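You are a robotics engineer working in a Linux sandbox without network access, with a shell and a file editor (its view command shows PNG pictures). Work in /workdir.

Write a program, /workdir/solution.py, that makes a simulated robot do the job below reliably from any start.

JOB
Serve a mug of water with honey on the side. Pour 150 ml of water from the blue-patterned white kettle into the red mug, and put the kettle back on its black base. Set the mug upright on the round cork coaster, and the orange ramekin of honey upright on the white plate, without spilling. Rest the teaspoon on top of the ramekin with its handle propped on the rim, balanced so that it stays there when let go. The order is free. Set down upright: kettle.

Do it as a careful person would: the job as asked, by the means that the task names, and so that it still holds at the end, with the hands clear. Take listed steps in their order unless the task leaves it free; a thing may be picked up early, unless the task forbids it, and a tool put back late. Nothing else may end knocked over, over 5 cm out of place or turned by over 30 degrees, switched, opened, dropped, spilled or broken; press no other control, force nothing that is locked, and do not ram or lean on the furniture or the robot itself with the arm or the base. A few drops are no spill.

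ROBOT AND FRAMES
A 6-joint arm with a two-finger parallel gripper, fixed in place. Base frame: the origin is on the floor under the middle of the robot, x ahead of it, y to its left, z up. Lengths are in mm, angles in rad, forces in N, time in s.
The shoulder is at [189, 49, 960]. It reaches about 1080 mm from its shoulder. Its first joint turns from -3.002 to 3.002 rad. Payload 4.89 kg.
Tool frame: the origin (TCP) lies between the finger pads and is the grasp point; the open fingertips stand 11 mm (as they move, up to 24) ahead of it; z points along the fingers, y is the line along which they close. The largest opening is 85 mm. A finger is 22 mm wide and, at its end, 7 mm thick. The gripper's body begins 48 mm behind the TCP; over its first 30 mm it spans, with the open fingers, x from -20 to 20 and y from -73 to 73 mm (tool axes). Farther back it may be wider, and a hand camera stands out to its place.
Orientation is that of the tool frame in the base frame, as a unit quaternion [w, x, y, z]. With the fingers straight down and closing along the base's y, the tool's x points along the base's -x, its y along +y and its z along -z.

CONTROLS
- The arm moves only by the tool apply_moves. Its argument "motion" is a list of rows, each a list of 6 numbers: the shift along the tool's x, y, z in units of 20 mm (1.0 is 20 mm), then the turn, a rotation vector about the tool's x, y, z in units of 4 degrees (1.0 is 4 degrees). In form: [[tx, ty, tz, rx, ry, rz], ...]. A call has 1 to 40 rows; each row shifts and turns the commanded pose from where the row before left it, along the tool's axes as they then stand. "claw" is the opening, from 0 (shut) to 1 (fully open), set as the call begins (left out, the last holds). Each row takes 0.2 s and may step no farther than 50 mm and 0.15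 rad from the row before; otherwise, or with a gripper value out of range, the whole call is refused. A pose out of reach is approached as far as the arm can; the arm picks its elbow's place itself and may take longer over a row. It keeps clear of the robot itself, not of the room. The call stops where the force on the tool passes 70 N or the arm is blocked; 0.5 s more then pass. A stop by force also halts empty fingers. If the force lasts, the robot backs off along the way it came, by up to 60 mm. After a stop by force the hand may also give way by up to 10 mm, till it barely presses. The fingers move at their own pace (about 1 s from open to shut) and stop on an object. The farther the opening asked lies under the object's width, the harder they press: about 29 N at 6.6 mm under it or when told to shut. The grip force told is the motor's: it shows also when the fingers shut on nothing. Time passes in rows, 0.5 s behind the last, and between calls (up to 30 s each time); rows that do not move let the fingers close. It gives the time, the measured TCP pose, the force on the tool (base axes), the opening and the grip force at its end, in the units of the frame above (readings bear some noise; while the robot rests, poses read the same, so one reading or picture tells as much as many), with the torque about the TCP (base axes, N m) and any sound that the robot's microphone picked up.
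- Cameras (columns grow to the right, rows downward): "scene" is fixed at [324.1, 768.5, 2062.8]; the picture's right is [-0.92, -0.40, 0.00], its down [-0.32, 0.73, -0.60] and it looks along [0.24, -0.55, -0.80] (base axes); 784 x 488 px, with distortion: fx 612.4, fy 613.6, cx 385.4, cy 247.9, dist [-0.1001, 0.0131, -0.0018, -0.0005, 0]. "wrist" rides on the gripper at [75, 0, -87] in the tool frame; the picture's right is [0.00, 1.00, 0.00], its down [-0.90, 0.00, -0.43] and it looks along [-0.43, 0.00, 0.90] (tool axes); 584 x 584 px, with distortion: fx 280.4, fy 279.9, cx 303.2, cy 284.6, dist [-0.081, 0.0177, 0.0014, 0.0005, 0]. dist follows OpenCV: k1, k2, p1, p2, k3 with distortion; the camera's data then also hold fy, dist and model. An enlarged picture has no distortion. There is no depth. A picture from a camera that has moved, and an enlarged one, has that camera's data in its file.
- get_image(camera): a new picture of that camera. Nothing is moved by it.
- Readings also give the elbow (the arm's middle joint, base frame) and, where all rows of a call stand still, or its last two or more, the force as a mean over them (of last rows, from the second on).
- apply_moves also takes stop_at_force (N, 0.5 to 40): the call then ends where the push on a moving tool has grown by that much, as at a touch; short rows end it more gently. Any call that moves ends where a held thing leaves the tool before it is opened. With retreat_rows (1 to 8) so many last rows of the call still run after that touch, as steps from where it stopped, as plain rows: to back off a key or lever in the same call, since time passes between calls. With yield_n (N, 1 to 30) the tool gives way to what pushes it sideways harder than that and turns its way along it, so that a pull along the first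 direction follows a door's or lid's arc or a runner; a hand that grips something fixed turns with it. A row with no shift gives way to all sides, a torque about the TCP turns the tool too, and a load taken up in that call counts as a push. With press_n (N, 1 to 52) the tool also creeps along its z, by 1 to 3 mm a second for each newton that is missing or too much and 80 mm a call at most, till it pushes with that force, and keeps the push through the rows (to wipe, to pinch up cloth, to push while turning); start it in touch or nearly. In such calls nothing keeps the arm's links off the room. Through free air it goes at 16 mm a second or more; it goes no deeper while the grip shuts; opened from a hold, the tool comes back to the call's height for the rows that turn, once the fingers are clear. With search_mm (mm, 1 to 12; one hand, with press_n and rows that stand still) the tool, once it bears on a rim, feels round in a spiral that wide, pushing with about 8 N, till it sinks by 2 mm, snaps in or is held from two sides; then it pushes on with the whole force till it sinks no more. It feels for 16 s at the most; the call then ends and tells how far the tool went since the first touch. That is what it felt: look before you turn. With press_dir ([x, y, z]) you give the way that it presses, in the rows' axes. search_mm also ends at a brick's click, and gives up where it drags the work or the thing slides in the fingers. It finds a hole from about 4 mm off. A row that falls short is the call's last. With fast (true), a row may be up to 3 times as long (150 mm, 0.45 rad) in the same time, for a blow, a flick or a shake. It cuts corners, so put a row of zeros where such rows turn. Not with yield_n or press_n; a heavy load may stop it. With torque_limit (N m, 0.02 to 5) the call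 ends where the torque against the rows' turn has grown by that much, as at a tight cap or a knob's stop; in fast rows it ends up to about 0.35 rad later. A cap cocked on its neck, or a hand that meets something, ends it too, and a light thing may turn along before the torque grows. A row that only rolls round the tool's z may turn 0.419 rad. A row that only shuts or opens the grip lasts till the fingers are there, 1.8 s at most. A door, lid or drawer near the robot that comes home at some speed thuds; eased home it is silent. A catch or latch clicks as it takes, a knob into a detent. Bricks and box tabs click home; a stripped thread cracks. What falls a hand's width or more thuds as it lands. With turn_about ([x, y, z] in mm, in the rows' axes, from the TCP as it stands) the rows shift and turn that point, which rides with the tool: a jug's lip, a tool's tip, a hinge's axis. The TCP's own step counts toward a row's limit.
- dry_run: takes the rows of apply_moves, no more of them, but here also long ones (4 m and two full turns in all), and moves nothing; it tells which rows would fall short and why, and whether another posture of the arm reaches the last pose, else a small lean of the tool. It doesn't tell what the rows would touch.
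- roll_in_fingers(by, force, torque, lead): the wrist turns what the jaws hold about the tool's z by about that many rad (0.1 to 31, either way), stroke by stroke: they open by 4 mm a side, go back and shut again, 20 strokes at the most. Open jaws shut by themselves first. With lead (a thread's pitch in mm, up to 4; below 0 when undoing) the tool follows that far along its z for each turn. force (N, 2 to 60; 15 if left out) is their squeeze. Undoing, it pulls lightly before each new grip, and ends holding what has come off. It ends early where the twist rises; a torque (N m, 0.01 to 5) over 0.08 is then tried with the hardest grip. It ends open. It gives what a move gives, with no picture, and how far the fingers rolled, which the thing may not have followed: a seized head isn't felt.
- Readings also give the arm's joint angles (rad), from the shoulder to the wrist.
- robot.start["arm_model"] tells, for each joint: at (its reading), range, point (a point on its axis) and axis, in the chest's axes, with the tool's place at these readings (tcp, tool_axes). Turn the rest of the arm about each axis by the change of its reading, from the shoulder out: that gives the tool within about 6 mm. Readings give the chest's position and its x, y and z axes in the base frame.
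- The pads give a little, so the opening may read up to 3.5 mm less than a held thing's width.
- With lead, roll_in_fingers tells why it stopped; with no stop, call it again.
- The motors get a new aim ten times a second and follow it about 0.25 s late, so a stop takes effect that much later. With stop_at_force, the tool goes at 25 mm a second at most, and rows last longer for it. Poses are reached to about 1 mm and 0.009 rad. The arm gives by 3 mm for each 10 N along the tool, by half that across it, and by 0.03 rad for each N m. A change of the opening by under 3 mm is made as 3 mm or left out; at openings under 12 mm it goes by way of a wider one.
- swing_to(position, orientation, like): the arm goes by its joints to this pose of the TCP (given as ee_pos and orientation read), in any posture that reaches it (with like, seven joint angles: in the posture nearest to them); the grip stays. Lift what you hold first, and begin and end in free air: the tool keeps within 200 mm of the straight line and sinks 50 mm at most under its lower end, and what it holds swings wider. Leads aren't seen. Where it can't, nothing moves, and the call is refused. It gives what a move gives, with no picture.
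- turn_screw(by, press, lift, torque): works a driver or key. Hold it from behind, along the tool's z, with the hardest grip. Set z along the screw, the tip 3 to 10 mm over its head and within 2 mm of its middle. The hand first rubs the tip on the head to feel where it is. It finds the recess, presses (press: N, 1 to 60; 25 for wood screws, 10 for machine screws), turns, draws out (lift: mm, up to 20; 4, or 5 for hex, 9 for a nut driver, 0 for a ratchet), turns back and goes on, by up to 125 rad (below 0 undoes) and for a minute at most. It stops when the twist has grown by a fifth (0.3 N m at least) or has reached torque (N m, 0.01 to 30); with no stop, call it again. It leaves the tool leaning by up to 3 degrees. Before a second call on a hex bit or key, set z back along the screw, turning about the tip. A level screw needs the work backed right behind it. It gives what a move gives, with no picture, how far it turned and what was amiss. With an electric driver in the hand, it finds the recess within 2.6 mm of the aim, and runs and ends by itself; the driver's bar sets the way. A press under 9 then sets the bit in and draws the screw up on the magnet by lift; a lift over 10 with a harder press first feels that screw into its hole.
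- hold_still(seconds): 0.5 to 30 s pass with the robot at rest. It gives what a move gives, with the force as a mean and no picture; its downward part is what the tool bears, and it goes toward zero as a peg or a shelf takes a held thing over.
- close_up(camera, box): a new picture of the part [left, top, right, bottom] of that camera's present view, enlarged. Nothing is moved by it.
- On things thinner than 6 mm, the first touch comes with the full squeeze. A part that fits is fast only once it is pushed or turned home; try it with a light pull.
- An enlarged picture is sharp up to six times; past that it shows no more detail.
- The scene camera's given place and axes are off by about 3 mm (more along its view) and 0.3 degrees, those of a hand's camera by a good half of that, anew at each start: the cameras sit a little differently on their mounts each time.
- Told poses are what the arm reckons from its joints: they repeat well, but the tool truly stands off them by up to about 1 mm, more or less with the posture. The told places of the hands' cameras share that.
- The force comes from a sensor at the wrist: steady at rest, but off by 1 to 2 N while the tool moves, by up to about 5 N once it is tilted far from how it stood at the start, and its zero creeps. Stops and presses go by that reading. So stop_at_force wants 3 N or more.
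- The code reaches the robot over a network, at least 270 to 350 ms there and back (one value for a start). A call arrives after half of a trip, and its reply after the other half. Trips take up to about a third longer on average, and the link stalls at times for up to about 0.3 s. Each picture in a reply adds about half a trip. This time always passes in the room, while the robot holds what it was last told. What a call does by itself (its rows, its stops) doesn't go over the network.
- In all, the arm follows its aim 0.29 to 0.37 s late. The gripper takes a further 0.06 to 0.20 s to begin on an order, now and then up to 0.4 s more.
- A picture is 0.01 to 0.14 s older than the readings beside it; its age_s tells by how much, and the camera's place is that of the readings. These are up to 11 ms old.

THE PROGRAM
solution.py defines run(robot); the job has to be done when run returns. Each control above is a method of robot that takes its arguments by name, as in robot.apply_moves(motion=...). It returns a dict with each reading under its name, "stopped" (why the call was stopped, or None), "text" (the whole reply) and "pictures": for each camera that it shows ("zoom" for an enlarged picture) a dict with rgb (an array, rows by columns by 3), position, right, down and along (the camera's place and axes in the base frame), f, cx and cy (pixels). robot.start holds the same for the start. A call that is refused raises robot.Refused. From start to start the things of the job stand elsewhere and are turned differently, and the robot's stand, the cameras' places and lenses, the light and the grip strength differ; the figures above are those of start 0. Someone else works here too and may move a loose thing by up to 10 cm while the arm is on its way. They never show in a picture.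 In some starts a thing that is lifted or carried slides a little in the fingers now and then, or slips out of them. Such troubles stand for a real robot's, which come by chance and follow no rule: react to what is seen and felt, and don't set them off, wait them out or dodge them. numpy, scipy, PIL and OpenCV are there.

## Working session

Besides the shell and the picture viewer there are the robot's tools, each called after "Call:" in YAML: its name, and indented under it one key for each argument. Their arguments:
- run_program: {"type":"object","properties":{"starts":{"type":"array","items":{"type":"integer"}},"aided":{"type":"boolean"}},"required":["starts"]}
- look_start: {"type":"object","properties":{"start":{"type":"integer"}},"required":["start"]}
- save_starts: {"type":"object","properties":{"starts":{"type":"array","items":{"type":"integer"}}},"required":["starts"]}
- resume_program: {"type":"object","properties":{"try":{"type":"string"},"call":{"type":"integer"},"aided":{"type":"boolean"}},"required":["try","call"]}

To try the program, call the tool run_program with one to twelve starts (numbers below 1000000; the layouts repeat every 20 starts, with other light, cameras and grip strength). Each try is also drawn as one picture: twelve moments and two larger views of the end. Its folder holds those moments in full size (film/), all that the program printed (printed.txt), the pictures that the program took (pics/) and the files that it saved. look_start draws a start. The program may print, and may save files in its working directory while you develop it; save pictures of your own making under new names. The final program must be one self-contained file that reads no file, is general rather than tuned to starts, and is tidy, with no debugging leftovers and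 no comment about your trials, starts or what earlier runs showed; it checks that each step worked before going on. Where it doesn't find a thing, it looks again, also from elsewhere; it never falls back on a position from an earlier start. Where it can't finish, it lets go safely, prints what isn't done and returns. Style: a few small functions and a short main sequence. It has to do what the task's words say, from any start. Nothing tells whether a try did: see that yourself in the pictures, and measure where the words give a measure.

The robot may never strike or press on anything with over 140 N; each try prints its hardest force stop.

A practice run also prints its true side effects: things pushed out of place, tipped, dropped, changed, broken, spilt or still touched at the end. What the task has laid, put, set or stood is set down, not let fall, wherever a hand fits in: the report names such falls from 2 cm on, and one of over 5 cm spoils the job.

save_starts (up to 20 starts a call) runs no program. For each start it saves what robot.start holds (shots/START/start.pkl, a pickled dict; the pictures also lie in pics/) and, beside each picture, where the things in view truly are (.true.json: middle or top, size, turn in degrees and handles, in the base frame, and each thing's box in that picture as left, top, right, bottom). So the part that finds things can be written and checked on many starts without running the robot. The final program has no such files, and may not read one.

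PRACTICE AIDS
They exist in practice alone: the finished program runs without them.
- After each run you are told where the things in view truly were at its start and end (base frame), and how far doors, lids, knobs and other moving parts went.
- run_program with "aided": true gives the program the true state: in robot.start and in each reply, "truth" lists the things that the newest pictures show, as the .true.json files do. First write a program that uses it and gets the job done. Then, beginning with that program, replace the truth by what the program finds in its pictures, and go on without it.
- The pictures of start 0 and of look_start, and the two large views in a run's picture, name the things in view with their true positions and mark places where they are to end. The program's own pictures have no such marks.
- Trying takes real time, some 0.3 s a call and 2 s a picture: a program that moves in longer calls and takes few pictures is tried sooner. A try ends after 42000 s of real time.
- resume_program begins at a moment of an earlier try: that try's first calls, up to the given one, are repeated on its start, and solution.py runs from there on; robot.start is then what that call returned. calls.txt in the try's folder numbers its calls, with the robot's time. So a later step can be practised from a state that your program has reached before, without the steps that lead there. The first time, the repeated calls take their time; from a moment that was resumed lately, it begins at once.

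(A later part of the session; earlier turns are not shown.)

View /workdir/tmp/m.png

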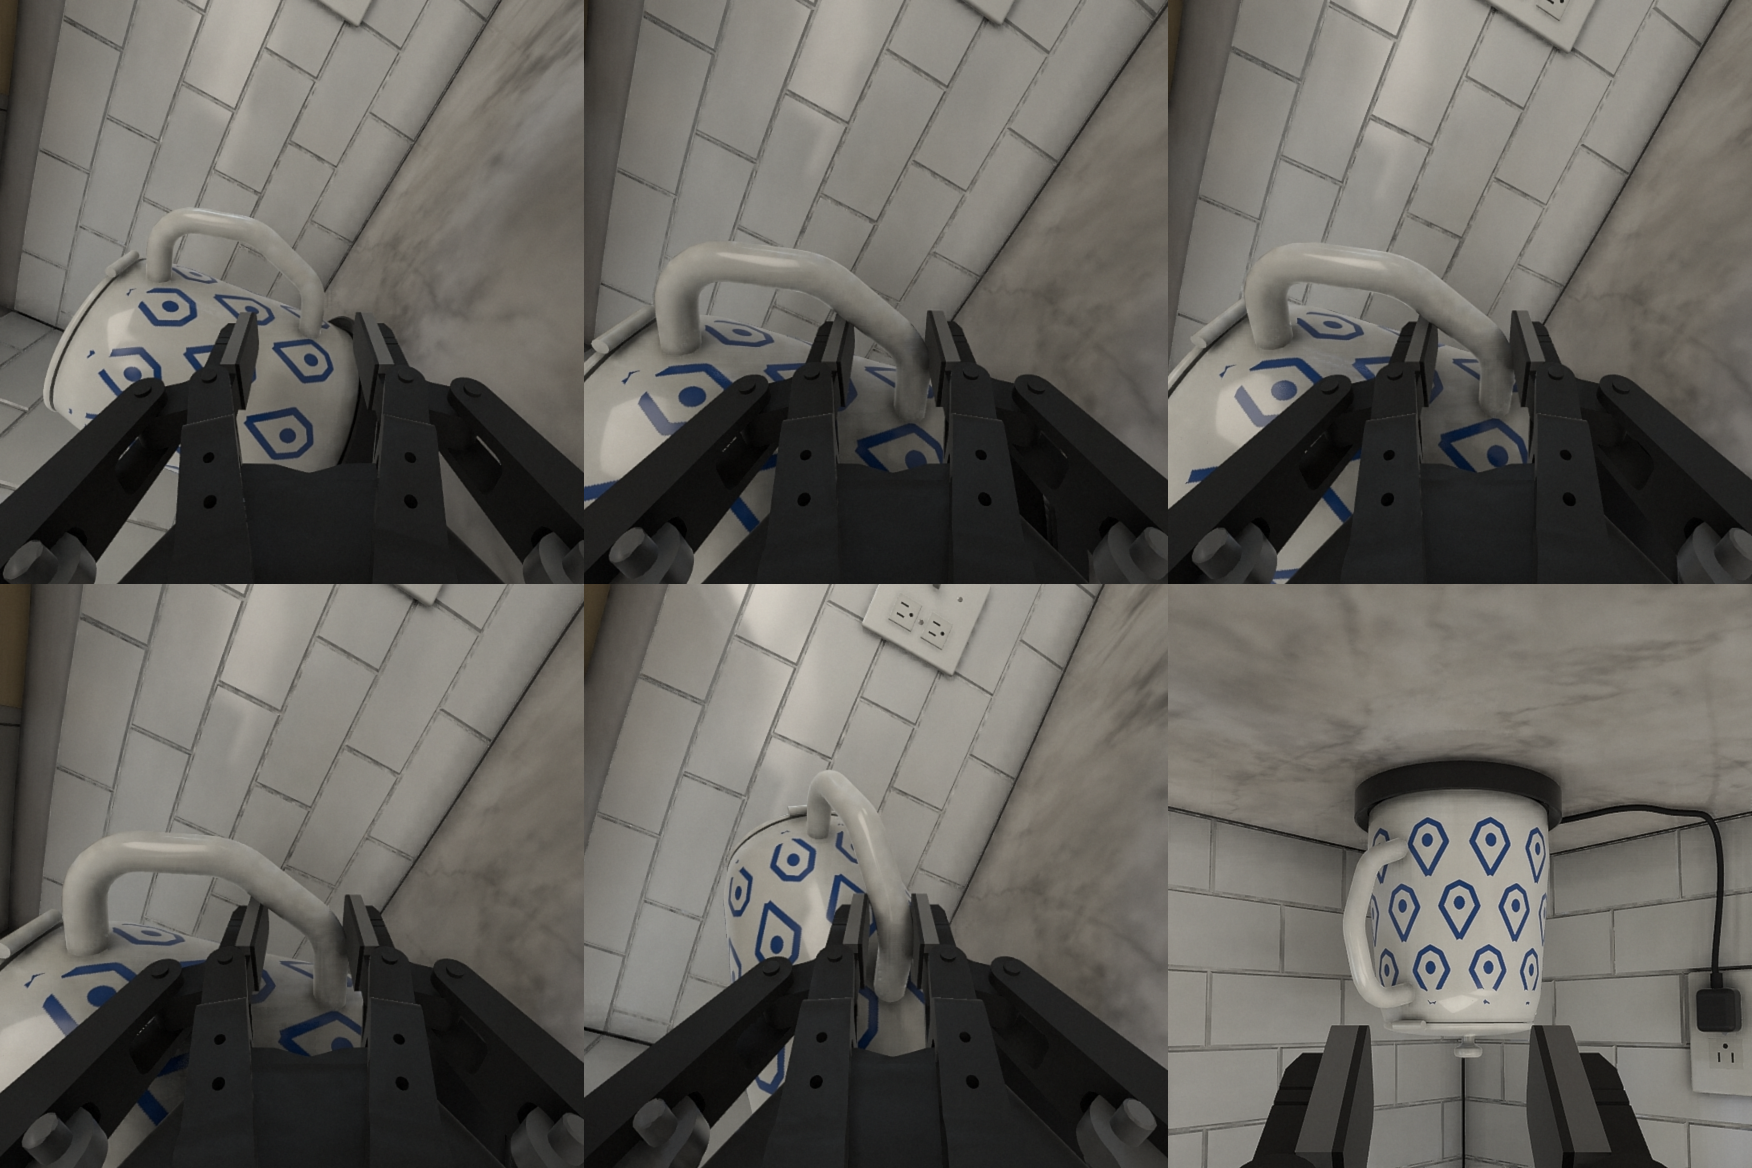

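```bash
cd /workdir; wc -l src/*; cat src/a_geometry.py src/b_vision.py src/c_spoon.py
```

```text
   88 src/a_geometry.py
  123 src/b_vision.py
   43 src/c_spoon.py
   67 src/d_kettle_vision.py
  168 src/e_arm.py
   95 src/f_find.py
  130 src/g_carry.py
  186 src/h_pour.py
   49 src/z_main.py
  949 total
"""Serve a mug of water with honey on the side.

Lengths are in mm and angles in degrees. A pose is a 4 x 4 matrix in the robot's base frame.
A thing's own frame has its origin under its middle; x points to the spout, or to the spoon's bowl.
"""
from itertools import product

import cv2
import numpy as np
from numpy.linalg import inv, norm
from scipy.optimize import least_squares
from scipy.spatial.transform import Rotation

COUNTER = 915
WANTED_ML = 150

# Radius and height of each thing, and the height at which it bears another.
SIZE = {"mug": (40, 93), "ramekin": (42, 41), "coaster": (48, 6), "plate": (85, 22),
        "spoon": (70, 8), "base": (89, 22)}
SEAT = {"coaster": 6, "plate": 5, "base": 16, "ramekin": 41}


class Trouble(Exception):
    """A step did not work."""


# ---------------------------------------------------------------- geometry

def shift(x, y, z):
    pose = np.eye(4)
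    pose[:3, 3] = x, y, z
    return pose


def spin(axis, degrees):
    pose = np.eye(4)
    pose[:3, :3] = Rotation.from_euler(axis, degrees, degrees=True).as_matrix()
    return pose


def put(pose, points):
    """Points given in the frame of a pose, in the frame outside it."""
    return np.asarray(points, float) @ pose[:3, :3].T + pose[:3, 3]


def bearing(vector):
    return np.degrees(np.arctan2(vector[1], vector[0]))


def raised(pose, height):
    return shift(0, 0, height) @ pose


def apart(one, other):
    """The level distance between two poses."""
    return norm(one[:2, 3] - other[:2, 3])


def outward(pose):
    """The bearing of a pose from the robot's first joint."""
    return bearing(pose[:2, 3] - [60, 0])


def tilt_of(pose):
    return np.degrees(np.arccos(min(1.0, pose[2, 2])))


def circle(radius, z, count):
    angles = np.arange(count) * 2 * np.pi / count
    return np.c_[radius * np.cos(angles), radius * np.sin(angles), np.full(count, z)]


def in_steps(poses, length, degrees):
    """The way through the poses, without the first, in steps of at most this length and turn."""
    for start, end in zip(poses, poses[1:]):
        way = end[:3, 3] - start[:3, 3]
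        turn = Rotation.from_matrix(end[:3, :3] @ start[:3, :3].T).as_rotvec()
        count = int(max(norm(way) / length, np.degrees(norm(turn)) / degrees)) + 1
        for part in np.arange(1, count + 1) / count:
            pose = shift(*(start[:3, 3] + part * way))
            pose[:3, :3] = Rotation.from_rotvec(part * turn).as_matrix() @ start[:3, :3]
            yield pose


def ramp(value, low, high):
    return np.clip((value - low) / (high - low), 0, 1)


# ---------------------------------------------------------------- pictures

class View:
    """A picture with its camera. Colours are logarithms, relative to the picture's usual grey."""

    def __init__(self, picture, grey=None):
        self.eye = np.array(picture["position"], float)
        self.axes = np.array([picture["right"], picture["down"], picture["along"]], float)
        self.focal = np.array([picture["f"], picture.get("fy", picture["f"])])
        self.middle = np.array([picture["cx"], picture["cy"]])
        self.lens = np.array(picture.get("dist", np.zeros(5)), float)
        rgb = np.log(picture["rgb"].astype(np.float32) + 4)
        colour = np.dstack([rgb[..., 0] - rgb[..., 1], rgb[..., 1] - rgb[..., 2], rgb[..., 1]])
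        lit = colour[..., 2] > np.percentile(colour[..., 2], 80) - 0.8
        self.grey = np.median(colour[lit], axis=0) if grey is None else grey
        self.colour = colour - self.grey

    def pixels(self, points):
        x, y, depth = np.moveaxis((points - self.eye) @ self.axes.T, -1, 0)
        x, y = (np.clip(v / np.maximum(depth, 1), -1.6, 1.6) for v in (x, y))
        k1, k2, p1, p2, k3 = self.lens
        r2 = x * x + y * y
        gain = 1 + r2 * (k1 + r2 * (k2 + r2 * k3))
        bent = np.stack([x * gain + 2 * p1 * x * y + p2 * (r2 + 2 * x * x),
                         y * gain + 2 * p2 * x * y + p1 * (r2 + 2 * y * y)], axis=-1)
        return bent * self.focal + self.middle

    def rays(self, pixels):
        flat = ((pixels - self.middle) / self.focal).reshape(-1, 1, 2)
        flat = cv2.undistortPoints(flat, np.eye(3), self.lens).reshape(-1, 2)
        rays = np.c_[flat, np.ones(len(flat))] @ self.axes
        return rays / norm(rays, axis=1, keepdims=True)

    def sample(self, points, grain):
        """Red over green, green over blue and brightness at a grid of points; NaN out of view."""
        distance = norm(points.reshape(-1, 3).mean(axis=0) - self.eye)
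        smooth = cv2.GaussianBlur(self.colour, (0, 0), max(0.3, 0.5 * grain * self.focal[0] / distance))
        seen = cv2.remap(smooth, self.pixels(points).astype(np.float32), None, cv2.INTER_LINEAR,
                         borderValue=(np.nan,) * 3)
        return np.moveaxis(seen, -1, 0)

    def from_above(self, centre, z, cells, grain):
        """The level plane at height z as a map: rows run along y, columns along x."""
        offsets = np.arange(-cells, cells + 1) * grain
        x, y = np.meshgrid(centre[0] + offsets, centre[1] + offsets)
        return self.sample(np.dstack([x, y, np.full_like(x, z)]), grain)


def mug_rim(rg, gb, light, at):
    red = rg - gb
    return ramp(at(red, 38.5) - at(red, 33.5), 0.06, 0.25) * ramp(at(red, 38.5), 0.05, 0.2)


def ramekin_rim(rg, gb, light, at):
    warm = rg + gb
    honey = cv2.dilate(np.nan_to_num(ramp(gb - rg, 0.25, 0.45)), np.ones((9, 9)))
    return ramp(at(rg, 39.5) - at(rg, 34.5), 0.03, 0.2) * ramp(at(warm, 39.5), 0.1, 0.4) * at(honey, 18).max(axis=0)


def coaster_edge(rg, gb, light, at):
    cork = ramp(np.hypot(rg - 0.24, gb - 0.34), 0.2, 0.09)
    return at(cork, 46) * at(cork, 41) * ramp(at(gb, 46) - at(gb, 50), 0.03, 0.25)


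def plate_band(rg, gb, light, at):
    line = np.minimum(at(light, 73.5), at(light, 81.5)) - at(light, 77.5)
    return np.maximum(ramp(line, 0.03, 0.25), 0.5 * ramp(at(light, 82) - at(light, 88), 0.1, 0.3)) \
        * ramp(at(light, 68), -0.1, 0.1) * ramp(at(rg, 68), 0.15, 0.08)


def base_edge(rg, gb, light, at):
    return ramp(at(light, 91) - at(light, 87), 0.1, 0.8) * ramp(at(light, 80), -0.6, -0.9)


OUTLINE = {"mug": mug_rim, "ramekin": ramekin_rim, "coaster": coaster_edge, "plate": plate_band, "base": base_edge}


def best_circle(view, kind, near, reach, grain):
    """The place with the most of the thing's outline around it, and the share of the outline seen."""
    cells, border = int(reach / grain), int(95 / grain)
    width = 2 * cells + 1

    def at(image, radius):
        corners = np.rint(circle(radius / grain, 0, 48)).astype(int) + border
        return np.stack([image[y:y + width, x:x + width] for x, y, _ in corners])

    colours = view.from_above(near, near[2] + SIZE[kind][1], cells + border, grain)
    score = np.nan_to_num(OUTLINE[kind](*colours, at)).mean(axis=0)
    row, column = np.unravel_index(score.argmax(), score.shape)
    rows, columns = np.nonzero(score >= 0.92 * score.max())
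    peak = np.hypot(rows - row, columns - column) * grain < 5
    place = near + grain * np.array([columns[peak].mean() - cells, rows[peak].mean() - cells, 0])
    return shift(*place), score.max()


def mug_turn(view, mug):
    """The bearing of the mug's handle: where there is most red beside the mug; else behind it."""
    turns = bearing(mug[:3, 3] - view.eye) + np.arange(0, 360, 10)
    points = np.array([put(mug @ spin("z", turn), [(52, 0, 80), (62, 0, 78), (70, 0, 70), (76, 0, 58)])
                       for turn in turns])
    rg, gb, _ = view.sample(points, 2)
    ways = np.linspace(points, view.eye, 120) - mug[:3, 3]
    by_body = ((norm(ways[..., :2], axis=-1) < 44) & (ways[..., 2] < 96)).any(axis=0)
    beyond = np.linspace(points, 2 * points - view.eye, 120) - mug[:3, 3]
    by_body |= ((norm(beyond[..., :2], axis=-1) < 44) & (beyond[..., 2] > 0)).any(axis=0)
    red = ((rg - gb > 0.15) & (rg > 0.3) & ~by_body).sum(axis=1)
    red = 2 * red + np.roll(red, 1) + np.roll(red, -1)
    return turns[red.argmax()]


def water_in(view, mug):
    """The water in the mug in ml, from the blue-grey band on its far wall; 0 if none is seen."""
    depths = np.arange(-10, 84, 0.25)
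    far = shift(*mug[:3, 3]) @ spin("z", bearing(mug[:3, 3] - view.eye))
    wall = np.stack([put(far @ spin("z", turn), [(36.4, 0, 93 - depth) for depth in depths])
                     for turn in range(-20, 21, 2)], axis=1)
    rg, gb, _ = np.median(np.nan_to_num(view.sample(wall, 0.5)), axis=2)
    step = np.r_[-np.ones(8), 0, np.ones(8)] / 8
    rim = np.convolve(rg, step, "same")[:80].argmax()
    band = np.convolve(rg + gb, step, "same") * (depths > depths[rim] + 8) * (depths < 81)
    return 4.14 * (89.3 - depths[band.argmax()] + depths[rim]) if band.max() > 0.08 else 0


def edge_map(view, near, z, cells, grain):
    """Sharp edges in a level plane, as complex numbers of twice their direction."""
    fine = int(round(grain / 0.5))
    light = view.from_above(near, z, cells * fine, 0.5)[2]
    slope = cv2.Sobel(light, cv2.CV_32F, 1, 0) / 4 + 1j * cv2.Sobel(light, cv2.CV_32F, 0, 1) / 4
    slope = np.nan_to_num(slope)
    edges = slope ** 2 / (np.abs(slope) ** 2 + 0.04 ** 2)
    edges = cv2.GaussianBlur(np.dstack([edges.real, edges.imag]), (0, 0), 0.4 + 0.5 * fine)[::fine, ::fine]
    return edges[..., 0] + 1j * edges[..., 1]


def spoon_outline():
    """The two sides of the handle and the two halves of the bowl, as points and the way they face."""
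    x = np.linspace(-64, 4, 10)
    side = x + 1j * np.interp(x, [-66, 6], [5.7, 2.9])
    angles = np.linspace(0.1, 2.75, 10)
    half = 50 + 19.3 * np.cos(angles) + 13.3j * np.sin(angles)
    facing = np.exp(2j * np.arctan2(19.3 * np.sin(angles), 13.3 * np.cos(angles)))
    return [(side, -1), (side.conj(), -1)], [(half, facing), (half.conj(), facing.conj())]


def best_spoon(view, near, reach, grain, yaws):
    """The pose in which the spoon's outline meets the most edges, and how well it does."""
    cells, border = int(reach / grain), int(75 / grain)
    width = 2 * cells + 1
    maps = [edge_map(view, near, near[2] + z, cells + border, grain) for z in (2.3, 7.5)]

    def match(edges, points, facing, turn):
        corners = np.round(points * turn / grain) + border * (1 + 1j)
        weights = np.conj(facing * turn ** 2 * np.ones(len(points))).astype(np.complex64)
        total = sum(edges[int(c.imag):, int(c.real):][:width, :width] * w for c, w in zip(corners, weights))
        return np.maximum(total.real / len(points), 0)

    best = (-1, 0, 0, 0)
    for yaw in yaws:
        turn = np.exp(1j * np.radians(yaw))
        handle, bowl = ([match(edges, *line, turn) for line in lines] for edges, lines in zip(maps, spoon_outline()))
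        score = np.cbrt((handle[0] + handle[1]) / 2 * bowl[0] * bowl[1])
        best = max(best, (score.max(), *np.unravel_index(score.argmax(), score.shape), yaw))
    score, row, column, yaw = best
    return shift(*(near + grain * np.array([column - cells, row - cells, 0]))) @ spin("z", yaw), score
```

```bash
cd /workdir; cat src/d_kettle_vision.py src/e_arm.py
```

```text
# The kettle is a cone with three rows of ten blue diamonds. Its handle's middle line, as (x, z):
HANDLE = np.array([(-94, 160), (-109, 155), (-123, 133), (-127, 107), (-122, 84), (-113, 64), (-97, 53)])
DIAMOND = np.array([26.9j, 13.9 + 2j, 8.5 - 10.6j, -15.2j])
SPOUT = np.array([125, 0, 168])


def blue_rays(view):
    """Rays to some of the deep blue pixels."""
    rg, gb, light = np.moveaxis(cv2.GaussianBlur(view.colour, (0, 0), 0.7), -1, 0)
    rows, columns = np.nonzero((rg + gb < -0.4) & (rg < -0.12) & (light > -2))
    pixels = np.c_[columns, rows][np.random.default_rng(0).permutation(len(rows))[:500]]
    return view.rays(pixels) if len(pixels) > 30 else np.zeros((0, 3))


def off_pattern(kettle, eye, rays):
    """How far each ray misses the blue pattern of a kettle in this pose."""
    start, rays = put(inv(kettle), eye), rays @ kettle[:3, :3]
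    radius, slope = 81.1 - 0.075 * start[2], -0.075 * rays[:, 2]
    a = rays[:, 0] ** 2 + rays[:, 1] ** 2 - slope ** 2
    b = rays[:, :2] @ start[:2] - radius * slope
    c = start[:2] @ start[:2] - radius ** 2
    x, y, z = (start + rays * ((-b - np.sqrt(np.maximum(b * b - a * c, 0))) / a)[:, None]).T
    around = np.degrees(np.arctan2(y, x))
    spot = 1.27 * np.abs((around + [[0], [18], [0]]) % 36 - 18) + 1j * (z - [[41], [89.1], [137.2]])
    miss = np.abs(spot)
    for corner, side in zip(DIAMOND, np.diff(DIAMOND)):
        miss = np.minimum(miss, np.abs(spot - corner - side * np.clip(((spot - corner) / side).real, 0, 1)))
    facing = np.clip(-(x * rays[:, 0] + y * rays[:, 1]) / np.hypot(x, y), 0.3, 1)
    return miss.min(axis=0) * facing + np.maximum(np.hypot(x, y) - 81.1 + 0.075 * z, 0)


def best_kettle(view, guesses):
    """The kettle's pose, fitted from the best of the guesses; None if the pattern is not seen."""
    rays = blue_rays(view)
    rays = rays[norm(np.cross(rays, put(guesses[0], [0, 0, 90]) - view.eye), axis=1) < 140]
    if len(rays) < 60:
        return None

    def nudged(guess, x):
        nudge = shift(*x[:3])
        nudge[:3, :3] = Rotation.from_rotvec(x[3:] / 100).as_matrix()
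        return guess @ shift(0, 0, 90) @ nudge @ shift(0, 0, -90)

    fits = []
    for guess in guesses:
        x = np.zeros(6)
        for scale in (8, 3):
            fit = least_squares(lambda x: np.r_[off_pattern(nudged(guess, x), view.eye, rays), 0.3 * x], x,
                                loss="cauchy", f_scale=scale, ftol=1e-4)
            x = fit.x
        fits.append((fit.cost, np.mean(fit.fun[:-6] < 3.5), nudged(guess, x)))
    _, share, kettle = min(fits, key=lambda fit: fit[0])
    return kettle if share > 0.85 else None


def handle_seen(view, kettle):
    """How much of the handle's outline is seen where a kettle in this pose has it."""
    line = np.insert(HANDLE, 1, 0, axis=1)
    line = put(kettle, np.concatenate([np.linspace(a, b, 4, endpoint=False) for a, b in zip(line, line[1:])]))
    across = np.cross(np.gradient(line, axis=0), line - view.eye)
    across /= norm(across, axis=1, keepdims=True)
    light = view.sample(line[:, None] + across[:, None] * np.arange(-14, 15)[:, None], 1)[2]
    slope = np.diff(np.nan_to_num(light), axis=1)
    edges = np.abs((slope / (np.abs(slope) + 0.02)).mean(axis=0))
    return np.minimum(edges[:11], edges[15:26]).max()


# ---------------------------------------------------------------- the arm

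JOINTS = [0, 1, 3, 4, 5, 6]
CAMERA = np.array([75, 0, -87])
HUB = shift(560, -50, 1130) @ spin("y", 180)

# The hand and the tall things as balls (x, y, z, radius).
HAND = np.array([(75, 0, -90, 28), (-45, 0, -105, 28), (0, 40, -55, 26), (0, -40, -55, 26)])
FINGERS = np.array([(0, 0, 2, 22)])
BALLS = {"mug": [(0, 0, 40, 42), (55, 0, 55, 30), *((*point, 22) for point in circle(20, 73, 6))],
         "ramekin": [(*point, 22) for point in circle(22, 20, 6)],
         "spoon": [(60, 0, 10, 10), (-60, 0, 10, 10)],
         "kettle": [(0, 0, 45, 88), (0, 0, 135, 80), (-95, 0, 110, 48), (95, 0, 75, 22), (120, 0, 160, 16)]}

# The kitchen as boxes, from the kettle's base in its corner: x to the left wall, y away from the right one.
FAR = 3000
ROOM = np.array([((-415, -FAR, 0), (FAR, FAR, COUNTER)),        # left counter
                 ((-FAR, -FAR, 0), (FAR, 425, COUNTER)),        # right counter
                 ((225, -FAR, 0), (FAR, FAR, FAR)),             # left wall
                 ((-FAR, -FAR, 0), (FAR, -205, FAR)),           # right wall
                 ((-380, -FAR, 1355), (FAR, 120, FAR)),         # wall cabinet
                 ((-FAR, -FAR, 1080), (-430, -120, FAR)),       # curtains
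                 ((-1050, -FAR, 900), (-880, 110, 1400))])      # tap


def balls_at(pose, balls):
    balls = np.array(balls, float)
    return np.c_[put(pose, balls[:, :3]), balls[:, 3]]


class Arm:
    """The robot, with what it knows of the room and of the things in it."""

    def __init__(self, robot):
        self.robot = robot
        self.note(robot.start)
        self.zero, self.limits, self.points, self.axes = (
            np.array(robot.start["arm_model"][key])[JOINTS] for key in ("at", "range", "point", "axis"))
        self.points = self.points + robot.start["chest position"]
        self.tool = self.pose
        self.room = None        # the frame of ROOM
        self.things = {}        # where each thing was last seen or put
        self.held = None        # the name of the thing in the hand
        self.in_hand = None     # its pose in the tool frame

    def note(self, reading):
        w, x, y, z = reading["orientation"]
        self.pose = shift(*reading["ee_pos"])
        self.pose[:3, :3] = Rotation.from_quat([x, y, z, w]).as_matrix()
        self.joints = np.array(reading["joint angles"])[JOINTS]
        self.gripping = reading["finger_gap"] > 0.8 and reading["finger_force"] > 8
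        self.stopped = reading["stopped"]

    def links(self, joints):
        """The tool's pose at these joint angles, and a point and the axis of each joint."""
        turns = Rotation.from_rotvec(self.axes * (joints - self.zero)[:, None]).as_matrix()
        pose, points, axes = np.eye(4), [], []
        for point, axis, turn in zip(self.points, self.axes, turns):
            points.append(put(pose, point))
            axes.append(pose[:3, :3] @ axis)
            step = shift(*(point - turn @ point))
            step[:3, :3] = turn
            pose = pose @ step
        return pose @ self.tool, np.array(points), np.array(axes)

    def solve(self, goal, joints):
        """The nearby joint angles for a pose; None near a joint's limit or a singular posture."""
        for _ in range(12):
            pose, points, axes = self.links(joints)
            error = np.r_[goal[:3, 3] - pose[:3, 3], 300 * Rotation.from_matrix(goal[:3, :3] @ pose[:3, :3].T).as_rotvec()]
            if norm(error) < 1:
                inside = (self.limits[:, 0] + 0.1 < joints).all() and (joints < self.limits[:, 1] - 0.1).all()
                return joints if inside and joints[2] > 0.3 and abs(np.sin(joints[4])) > 0.2 else None
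            slopes = np.c_[np.cross(axes, pose[:3, 3] - points), 300 * axes].T
            joints = joints + np.clip(np.linalg.lstsq(slopes, error, rcond=None)[0], -0.4, 0.4)
        return None

    def gaps(self, joints, touching):
        """The least distance of the arm, with its load, from each part of the room and each tall thing."""
        pose, (_, shoulder, elbow, wrist1, wrist2, _), axes = self.links(joints)
        side, wrist3 = axes[1], put(pose, [0, 0, -242])
        rods = [(shoulder, elbow + 131 * side, 58), (elbow + 140 * side, elbow, 65), (elbow, wrist1, 45),
                (wrist1 - 20 * side, wrist2, 46), (wrist2 + 25 * axes[4], wrist3, 46),
                (put(pose, [0, 0, -262]), put(pose, [0, 0, -90]), 46)]
        arm = np.vstack([np.linspace([*a, r], [*b, r], 6) for a, b, r in rods] + [balls_at(pose, HAND)])
        load = [balls_at(pose @ self.in_hand, BALLS[self.held])] if self.held else []
        own = np.vstack([arm, balls_at(pose, FINGERS), *load])[:, None]
        inside = put(inv(self.room), own[..., :3])
        room = norm(inside - np.clip(inside, ROOM[:, 0], ROOM[:, 1]), axis=2) - own[..., 3]
        room[len(arm):, :2] = np.inf    # fingers and load may come down to the counter
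        gaps = list(room.min(axis=0))
        for name in self.things.keys() & BALLS.keys() - {self.held, touching}:
            other = balls_at(self.things[name], BALLS[name])
            gaps.append((norm(own[..., :3] - other[:, :3], axis=2) - own[..., 3] - other[:, 3]).min())
        return np.array(gaps)

    def risk(self, route, then, touching):
        """How much closer than 20 mm to things a route comes, with the poses that are to follow it."""
        joints, worst = self.joints, 0
        for poses, spared in (([self.pose, *route], None), ([route[-1], *then], touching)):
            for pose in in_steps(poses, 40, 10):
                joints = self.solve(pose, joints)
                if joints is None:
                    return np.inf
                worst = max(worst, norm(np.maximum(20 - self.gaps(joints, spared), 0)))
        return worst

    def travel(self, options, touching=None, speed=200, **extra):
        """Go by a clear route to the first pose of one of the options, and return that option.

        An option is a list of poses to be taken in turn. Earlier options are preferred.
        """
        best = (np.inf,)
        for rank, (goal, *then) in enumerate(options):
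            low, high = sorted((self.pose[2, 3], goal[2, 3]))
            routes = [[goal]] + [[raised(pose, z - pose[2, 3]) for pose in (self.pose, goal)] + [goal]
                                 for z in (high, low, high + 70, high + 140)]
            for detour, route in enumerate(routes):
                if 0.1 * rank + detour < best[0]:
                    cost = self.risk(route, then, touching) + 0.1 * rank + detour
                    best = min(best, (cost, route, [goal, *then]), key=lambda choice: choice[0])
        if best[0] > 35:
            raise Trouble("there is no clear way")
        self.move(*best[1], speed=speed, **extra)
        return best[2]

    def move(self, *poses, speed=100, turn=30, gap=None, touch=None):
        """Go straight through the poses at so many mm and degrees a second, or till a touch of so many N."""
        way = [self.pose, *in_steps([self.pose, *poses], speed / 5, turn / 5)]
        steps = [inv(a) @ b for a, b in zip(way, way[1:])]
        rows = np.array([[*step[:3, 3] / 20, *Rotation.from_matrix(step[:3, :3]).as_rotvec(degrees=True) / 4]
                         for step in steps]).tolist()
        options = ({} if gap is None else {"claw": gap / 85}) | ({"stop_at_force": touch} if touch else {})
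        for first in range(0, len(rows), 40):
            self.note(self.robot.apply_moves(motion=rows[first:first + 40], **options))
            if self.stopped:
                break
        if not touch and (self.stopped or norm(self.pose[:3, 3] - poses[-1][:3, 3]) > 12):
            raise Trouble(f"the arm fell short: {self.stopped}")

    def grip(self, gap):
        self.note(self.robot.apply_moves(motion=[[0] * 6] * 4, claw=gap / 85))

    def swing(self, joints):
        """Change the arm's posture, in free air."""
        pose = self.links(joints)[0]
        x, y, z, w = Rotation.from_matrix(pose[:3, :3]).as_quat().tolist()
        self.note(self.robot.swing_to(position=pose[:3, 3].tolist(), orientation=[w, x, y, z],
                                      like=np.insert(joints, 2, 0).tolist()))

    def weigh(self, seconds):
        """The load on the wrist as ml of water, and the time."""
        reading = self.robot.hold_still(seconds=seconds)
        self.note(reading)
        return -102 * reading["mean force"][2], reading["time"]

    def look(self, camera="wrist"):
        return View(self.robot.get_image(camera=camera)["pictures"][camera])

    def enlarge(self, view, point, radius, camera="wrist"):
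        """A new picture of the part of a view around a point."""
        size = view.colour.shape[1::-1]
        half = min(1.2 * radius * view.focal[0] / norm(point - view.eye), min(size) / 2)
        middle = np.clip(view.pixels(point), half, np.subtract(size, half))
        box = np.r_[middle - half, middle + half].astype(int).tolist()
        return View(self.robot.close_up(camera=camera, box=box)["pictures"]["zoom"], view.grey)
```

```bash
cd /workdir; cat src/f_find.py src/g_carry.py
```

```text
# ---------------------------------------------------------------- finding things

LEAST_SCORE = {"mug": 0.3, "ramekin": 0.25, "coaster": 0.25, "plate": 0.3, "base": 0.3, "spoon": 0.52}

# Places, from the kettle's corner, over which the hand's camera covers the counter.
SWEEP = [(-520, -150), (-520, 110), (-280, 110), (-280, -150), (-560, -400), (-520, 370), (-280, 370)]


def spot(view, name, near, reach):
    """The thing's pose within reach of a place, if the picture shows it there."""
    if name == "spoon":
        pose, _ = best_spoon(view, near[:3, 3], reach, 1.5, range(0, 360, 3))
        pose, score = best_spoon(view, pose[:3, 3], 4, 0.5, bearing(pose[:, 0]) + np.arange(-4, 4.1, 0.5))
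    else:
        pose, _ = best_circle(view, name, near[:3, 3], reach, 1.5)
        pose, score = best_circle(view, name, pose[:3, 3], 5, 0.5)
    if score < LEAST_SCORE[name]:
        return None
    return pose @ spin("z", mug_turn(view, pose)) if name == "mug" else pose


def look_at(arm, name, near, slant=8):
    """Bring the hand's camera over a thing's place, so many degrees off the vertical, and take a picture."""
    top = shift(*near[:3, 3]) @ shift(0, 0, SIZE[name][1])
    arm.travel([top @ spin("z", outward(top) + turn) @ spin("y", 180 - slant - pitch) @ shift(0, 0, -distance)
                @ spin("y", 8) @ shift(*-CAMERA)]
               for pitch, distance, turn in product((0, 20, 40), (290, 230), (0, 40, -40)))
    return arm.look()


def scene_guess(view, name):
    return best_circle(view, name, np.array([680, 0, COUNTER]), 480, 2)[0]


def places_to_look(arm, name):
    """Where the thing was last seen, where the scene camera has it, and then everywhere."""
    if name in arm.things:
        yield arm.things[name]
    if name in OUTLINE:
        yield scene_guess(arm.look("scene"), name)
    for x, y in SWEEP:
        yield shift(*arm.room[:2, 3] + (x, y), COUNTER)


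def find(arm, name):
    for near in places_to_look(arm, name):
        pose = spot(look_at(arm, name, near), name, near, 140)
        if pose is not None and apart(pose, near) > 50:
            pose = spot(look_at(arm, name, pose), name, pose, 30)
        if pose is not None:
            arm.things[name] = pose
            return pose
    raise Trouble(f"the {name} is not to be seen")


def standing(kettle):
    """The nearest pose in which the kettle is upright at the height of its base."""
    return shift(*kettle[:2, 3], COUNTER + SEAT["base"]) @ spin("z", bearing(kettle[:, 0]))


def spot_kettle(arm):
    """The kettle's pose, if the hand's camera shows its pattern and its handle."""
    view = arm.look()
    rays = blue_rays(view)
    if not len(rays):
        return None
    ray = rays[(rays @ rays.T > 0.99).sum(axis=0).argmax()]
    ray = np.median(rays[rays @ ray > 0.97], axis=0)
    view = arm.enlarge(view, view.eye + 500 * ray, 170)
    kettle = best_kettle(view, [standing(shift(*(view.eye + distance * ray))) @ spin("z", turn)
                                for distance, turn in product(range(400, 800, 50), (0, 12, 24))])
    if kettle is None:
        return None
    turns = [kettle @ spin("z", turn) for turn in range(0, 360, 36)]
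    turns = [pose for pose in turns if pose[:3, 0] @ ray > -0.7]
    *_, (second, _), (best, pose) = sorted(((handle_seen(view, pose), pose) for pose in turns), key=lambda p: p[0])
    return standing(pose) if best > max(0.3, 1.25 * second) else None


def find_kettle(arm):
    """Find the kettle, and with it the corner of the room."""
    for y, turn in ((0, 0), (200, -20), (-150, 15), (0, 45), (0, -45)):
        pose = shift(0, y, 0) @ HUB @ spin("z", -turn) @ spin("y", -60)
        if arm.room is None:
            arm.move(pose, speed=200, gap=30)
        else:
            arm.travel([[pose]])
        kettle = spot_kettle(arm)
        if kettle is not None:
            arm.things["kettle"] = kettle
            arm.room = shift(*kettle[:2, 3], 0) @ spin("z", 45)
            return
    raise Trouble("the kettle is not to be seen")


# ---------------------------------------------------------------- carrying the mug, the ramekin and the spoon

TURNS = (0, 30, -30, 60, -60, 85, -85)      # of the hand, from straight away from the robot
CARRY_HEIGHT = {"mug": 30, "ramekin": 32, "spoon": 66}
# How wide the fingers open for each thing, and how far they draw back to be clear of it.
OPEN = {"mug": (30, 55), "ramekin": (30, 45), "spoon": (20, 45), "kettle": (45, 70)}
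RIM = {"mug": (38.3, 79, 0), "ramekin": (39.5, 41.5, 15)}       # radius and height of the pinch, lean of the wall
SPOON_SEAT = shift(-10.5, 0, 0)     # on the ramekin: the bowl on one side of the rim, the handle on the other


def grips(name, thing):
    """Poses of the hand astride a rim, away from any handle, or astride the spoon's neck."""
    if name == "spoon":
        for turn in sorted((0, 180), key=lambda turn: -np.cos(np.radians(bearing(thing[:, 0]) + turn - outward(thing)))):
            yield thing @ shift(16, 0, 25) @ spin("z", turn) @ spin("y", 180)
        return
    radius, height, lean = RIM[name]
    for pitch, turn, side in product((0, 20, 35), TURNS, (1, -1)):
        pinch = shift(*thing[:3, 3]) @ spin("z", outward(thing) + turn) @ shift(0, side * radius, height)
        if name != "mug" or (inv(thing) @ pinch)[0, 3] < 5:
            yield pinch @ spin("x", -side * lean) @ spin("y", 180 - pitch) @ shift(0, 0, -10)


def pick_up(arm, name):
    thing = find(arm, name)
    _, grip = arm.travel(([raised(grip, 52), grip] for grip in grips(name, thing)), touching=name, gap=30)
    now = spot(arm.look(), name, thing, 6)
    if now is None:
        raise Trouble(f"the {name} has moved")
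    change = now @ inv(thing) if name == "spoon" else shift(*(now - thing)[:3, 3])
    arm.things[name], arm.held = change @ thing, name
    if name == "spoon":
        arm.move(raised(change @ grip, 10), touch=5, gap=20)
        arm.move(raised(change @ grip, -8), speed=8, touch=4)
        arm.move(raised(arm.pose, 2))
    else:
        arm.move(raised(change @ grip, 35))
        arm.move(change @ grip, touch=6)
    if norm((inv(change @ grip) @ arm.pose)[:3, 3]) > 5:
        raise Trouble(f"the fingers did not get astride the {name}")
    arm.grip(0)
    arm.in_hand = inv(arm.pose) @ arm.things[name]
    arm.move(raised(arm.pose, COUNTER + CARRY_HEIGHT[name] - thing[2, 3]), speed=40)
    if not arm.gripping:
        raise Trouble(f"the {name} is not in the hand")


def ways_down(arm, place):
    """For each turn of the hand, its poses over a place and with the held thing standing there."""
    own_turn = bearing(-inv(arm.in_hand)[:, 0])
    for turn in TURNS:
        seat = SPOON_SEAT if arm.held == "spoon" else np.eye(4)
        down = shift(*place[:3, 3]) @ spin("z", outward(place) + turn - own_turn) @ seat @ inv(arm.in_hand)
        yield [raised(down, COUNTER + CARRY_HEIGHT[arm.held] - place[2, 3]), down]


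def beside(arm, hand, place):
    """The hand's pose, shifted level till the camera sees a place past the thing that it holds."""
    ray = hand[:3, :3] @ [-0.1, -arm.in_hand[1, 3] / 130, 1]
    eye = put(hand, CAMERA)
    return shift(*(place[:3, 3] - eye - ray * (place[2, 3] - eye[2]) / ray[2])) @ hand


def carry_to(arm, support):
    """Carry the held thing over its support, following that by sight; the pose in which to set it down."""
    rise = 0
    for _ in range(5):
        before = arm.things[support]
        place = raised(before, SEAT[support])
        _, over, down = arm.travel(([beside(arm, raised(over, rise), place), over, down]
                                    for over, down in ways_down(arm, place)), touching=support, speed=120)
        now = spot(arm.look(), support, before, 10 if rise == 0 else 130)
        if now is not None and apart(now, before) < 15:
            arm.things[support], change = now, shift(*(now - before)[:3, 3])
            arm.move(change @ over)
            return change @ down
        arm.things[support], rise = (before, rise + 70) if now is None else (now, 0)
    raise Trouble(f"the {support} is not to be seen")


def set_down(arm, down, force=4):
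    """Lower the held thing till it is borne, and let go."""
    arm.move(raised(down, -10), speed=6 if arm.held == "spoon" else 12, touch=force)
    if not (arm.stopped and arm.gripping):
        raise Trouble(f"the {arm.held} was not felt to land")
    arm.things[arm.held] = down @ arm.in_hand
    release(arm)


def release(arm):
    gap, back = OPEN[arm.held]
    arm.grip(gap)
    arm.held = None
    arm.move(arm.pose @ shift(0, 0, -back), speed=70)


def lies_on(arm, name, support):
    """Look whether the thing is in its place on the support."""
    view = look_at(arm, support, arm.things[support], slant=30 if support == "coaster" else 8)
    under = spot(view, support, arm.things[support], 12)
    thing = None if under is None else spot(view, name, raised(under, SEAT[support]), 25)
    if thing is None:
        return False
    arm.things[name], arm.things[support] = thing, under
    return apart(thing @ inv(SPOON_SEAT) if name == "spoon" else thing, under) < 10


def serve(arm, name, support):
    """Put a thing on its support, unless it is there."""
    if name in arm.things and apart(arm.things[name], arm.things[support]) < 30 and lies_on(arm, name, support):
        return
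    find(arm, support)
    pick_up(arm, name)
    set_down(arm, carry_to(arm, support))
    if not lies_on(arm, name, support):
        raise Trouble(f"the {name} is not on the {support}")


def bring_mug(arm):
    """Stand the mug on a free part of the counter where the arm has room to pour."""
    others = [(find(arm, "coaster"), 48), (arm.things["ramekin"], 80), (arm.things["plate"], 125)]
    sites = [arm.room @ shift(x, y, COUNTER) for x, y in ((0, 470), (50, 500), (70, 430), (-50, 430), (40, 590))]
    site = max(sites, key=lambda site: min(70, *(apart(site, other) - radius for other, radius in others)))
    if apart(find(arm, "mug"), site) > 50:
        pick_up(arm, "mug")
        set_down(arm, arm.travel(ways_down(arm, site), speed=120)[1])
        if apart(find(arm, "mug"), site) > 50:
            raise Trouble("the mug is not where it was put")
```

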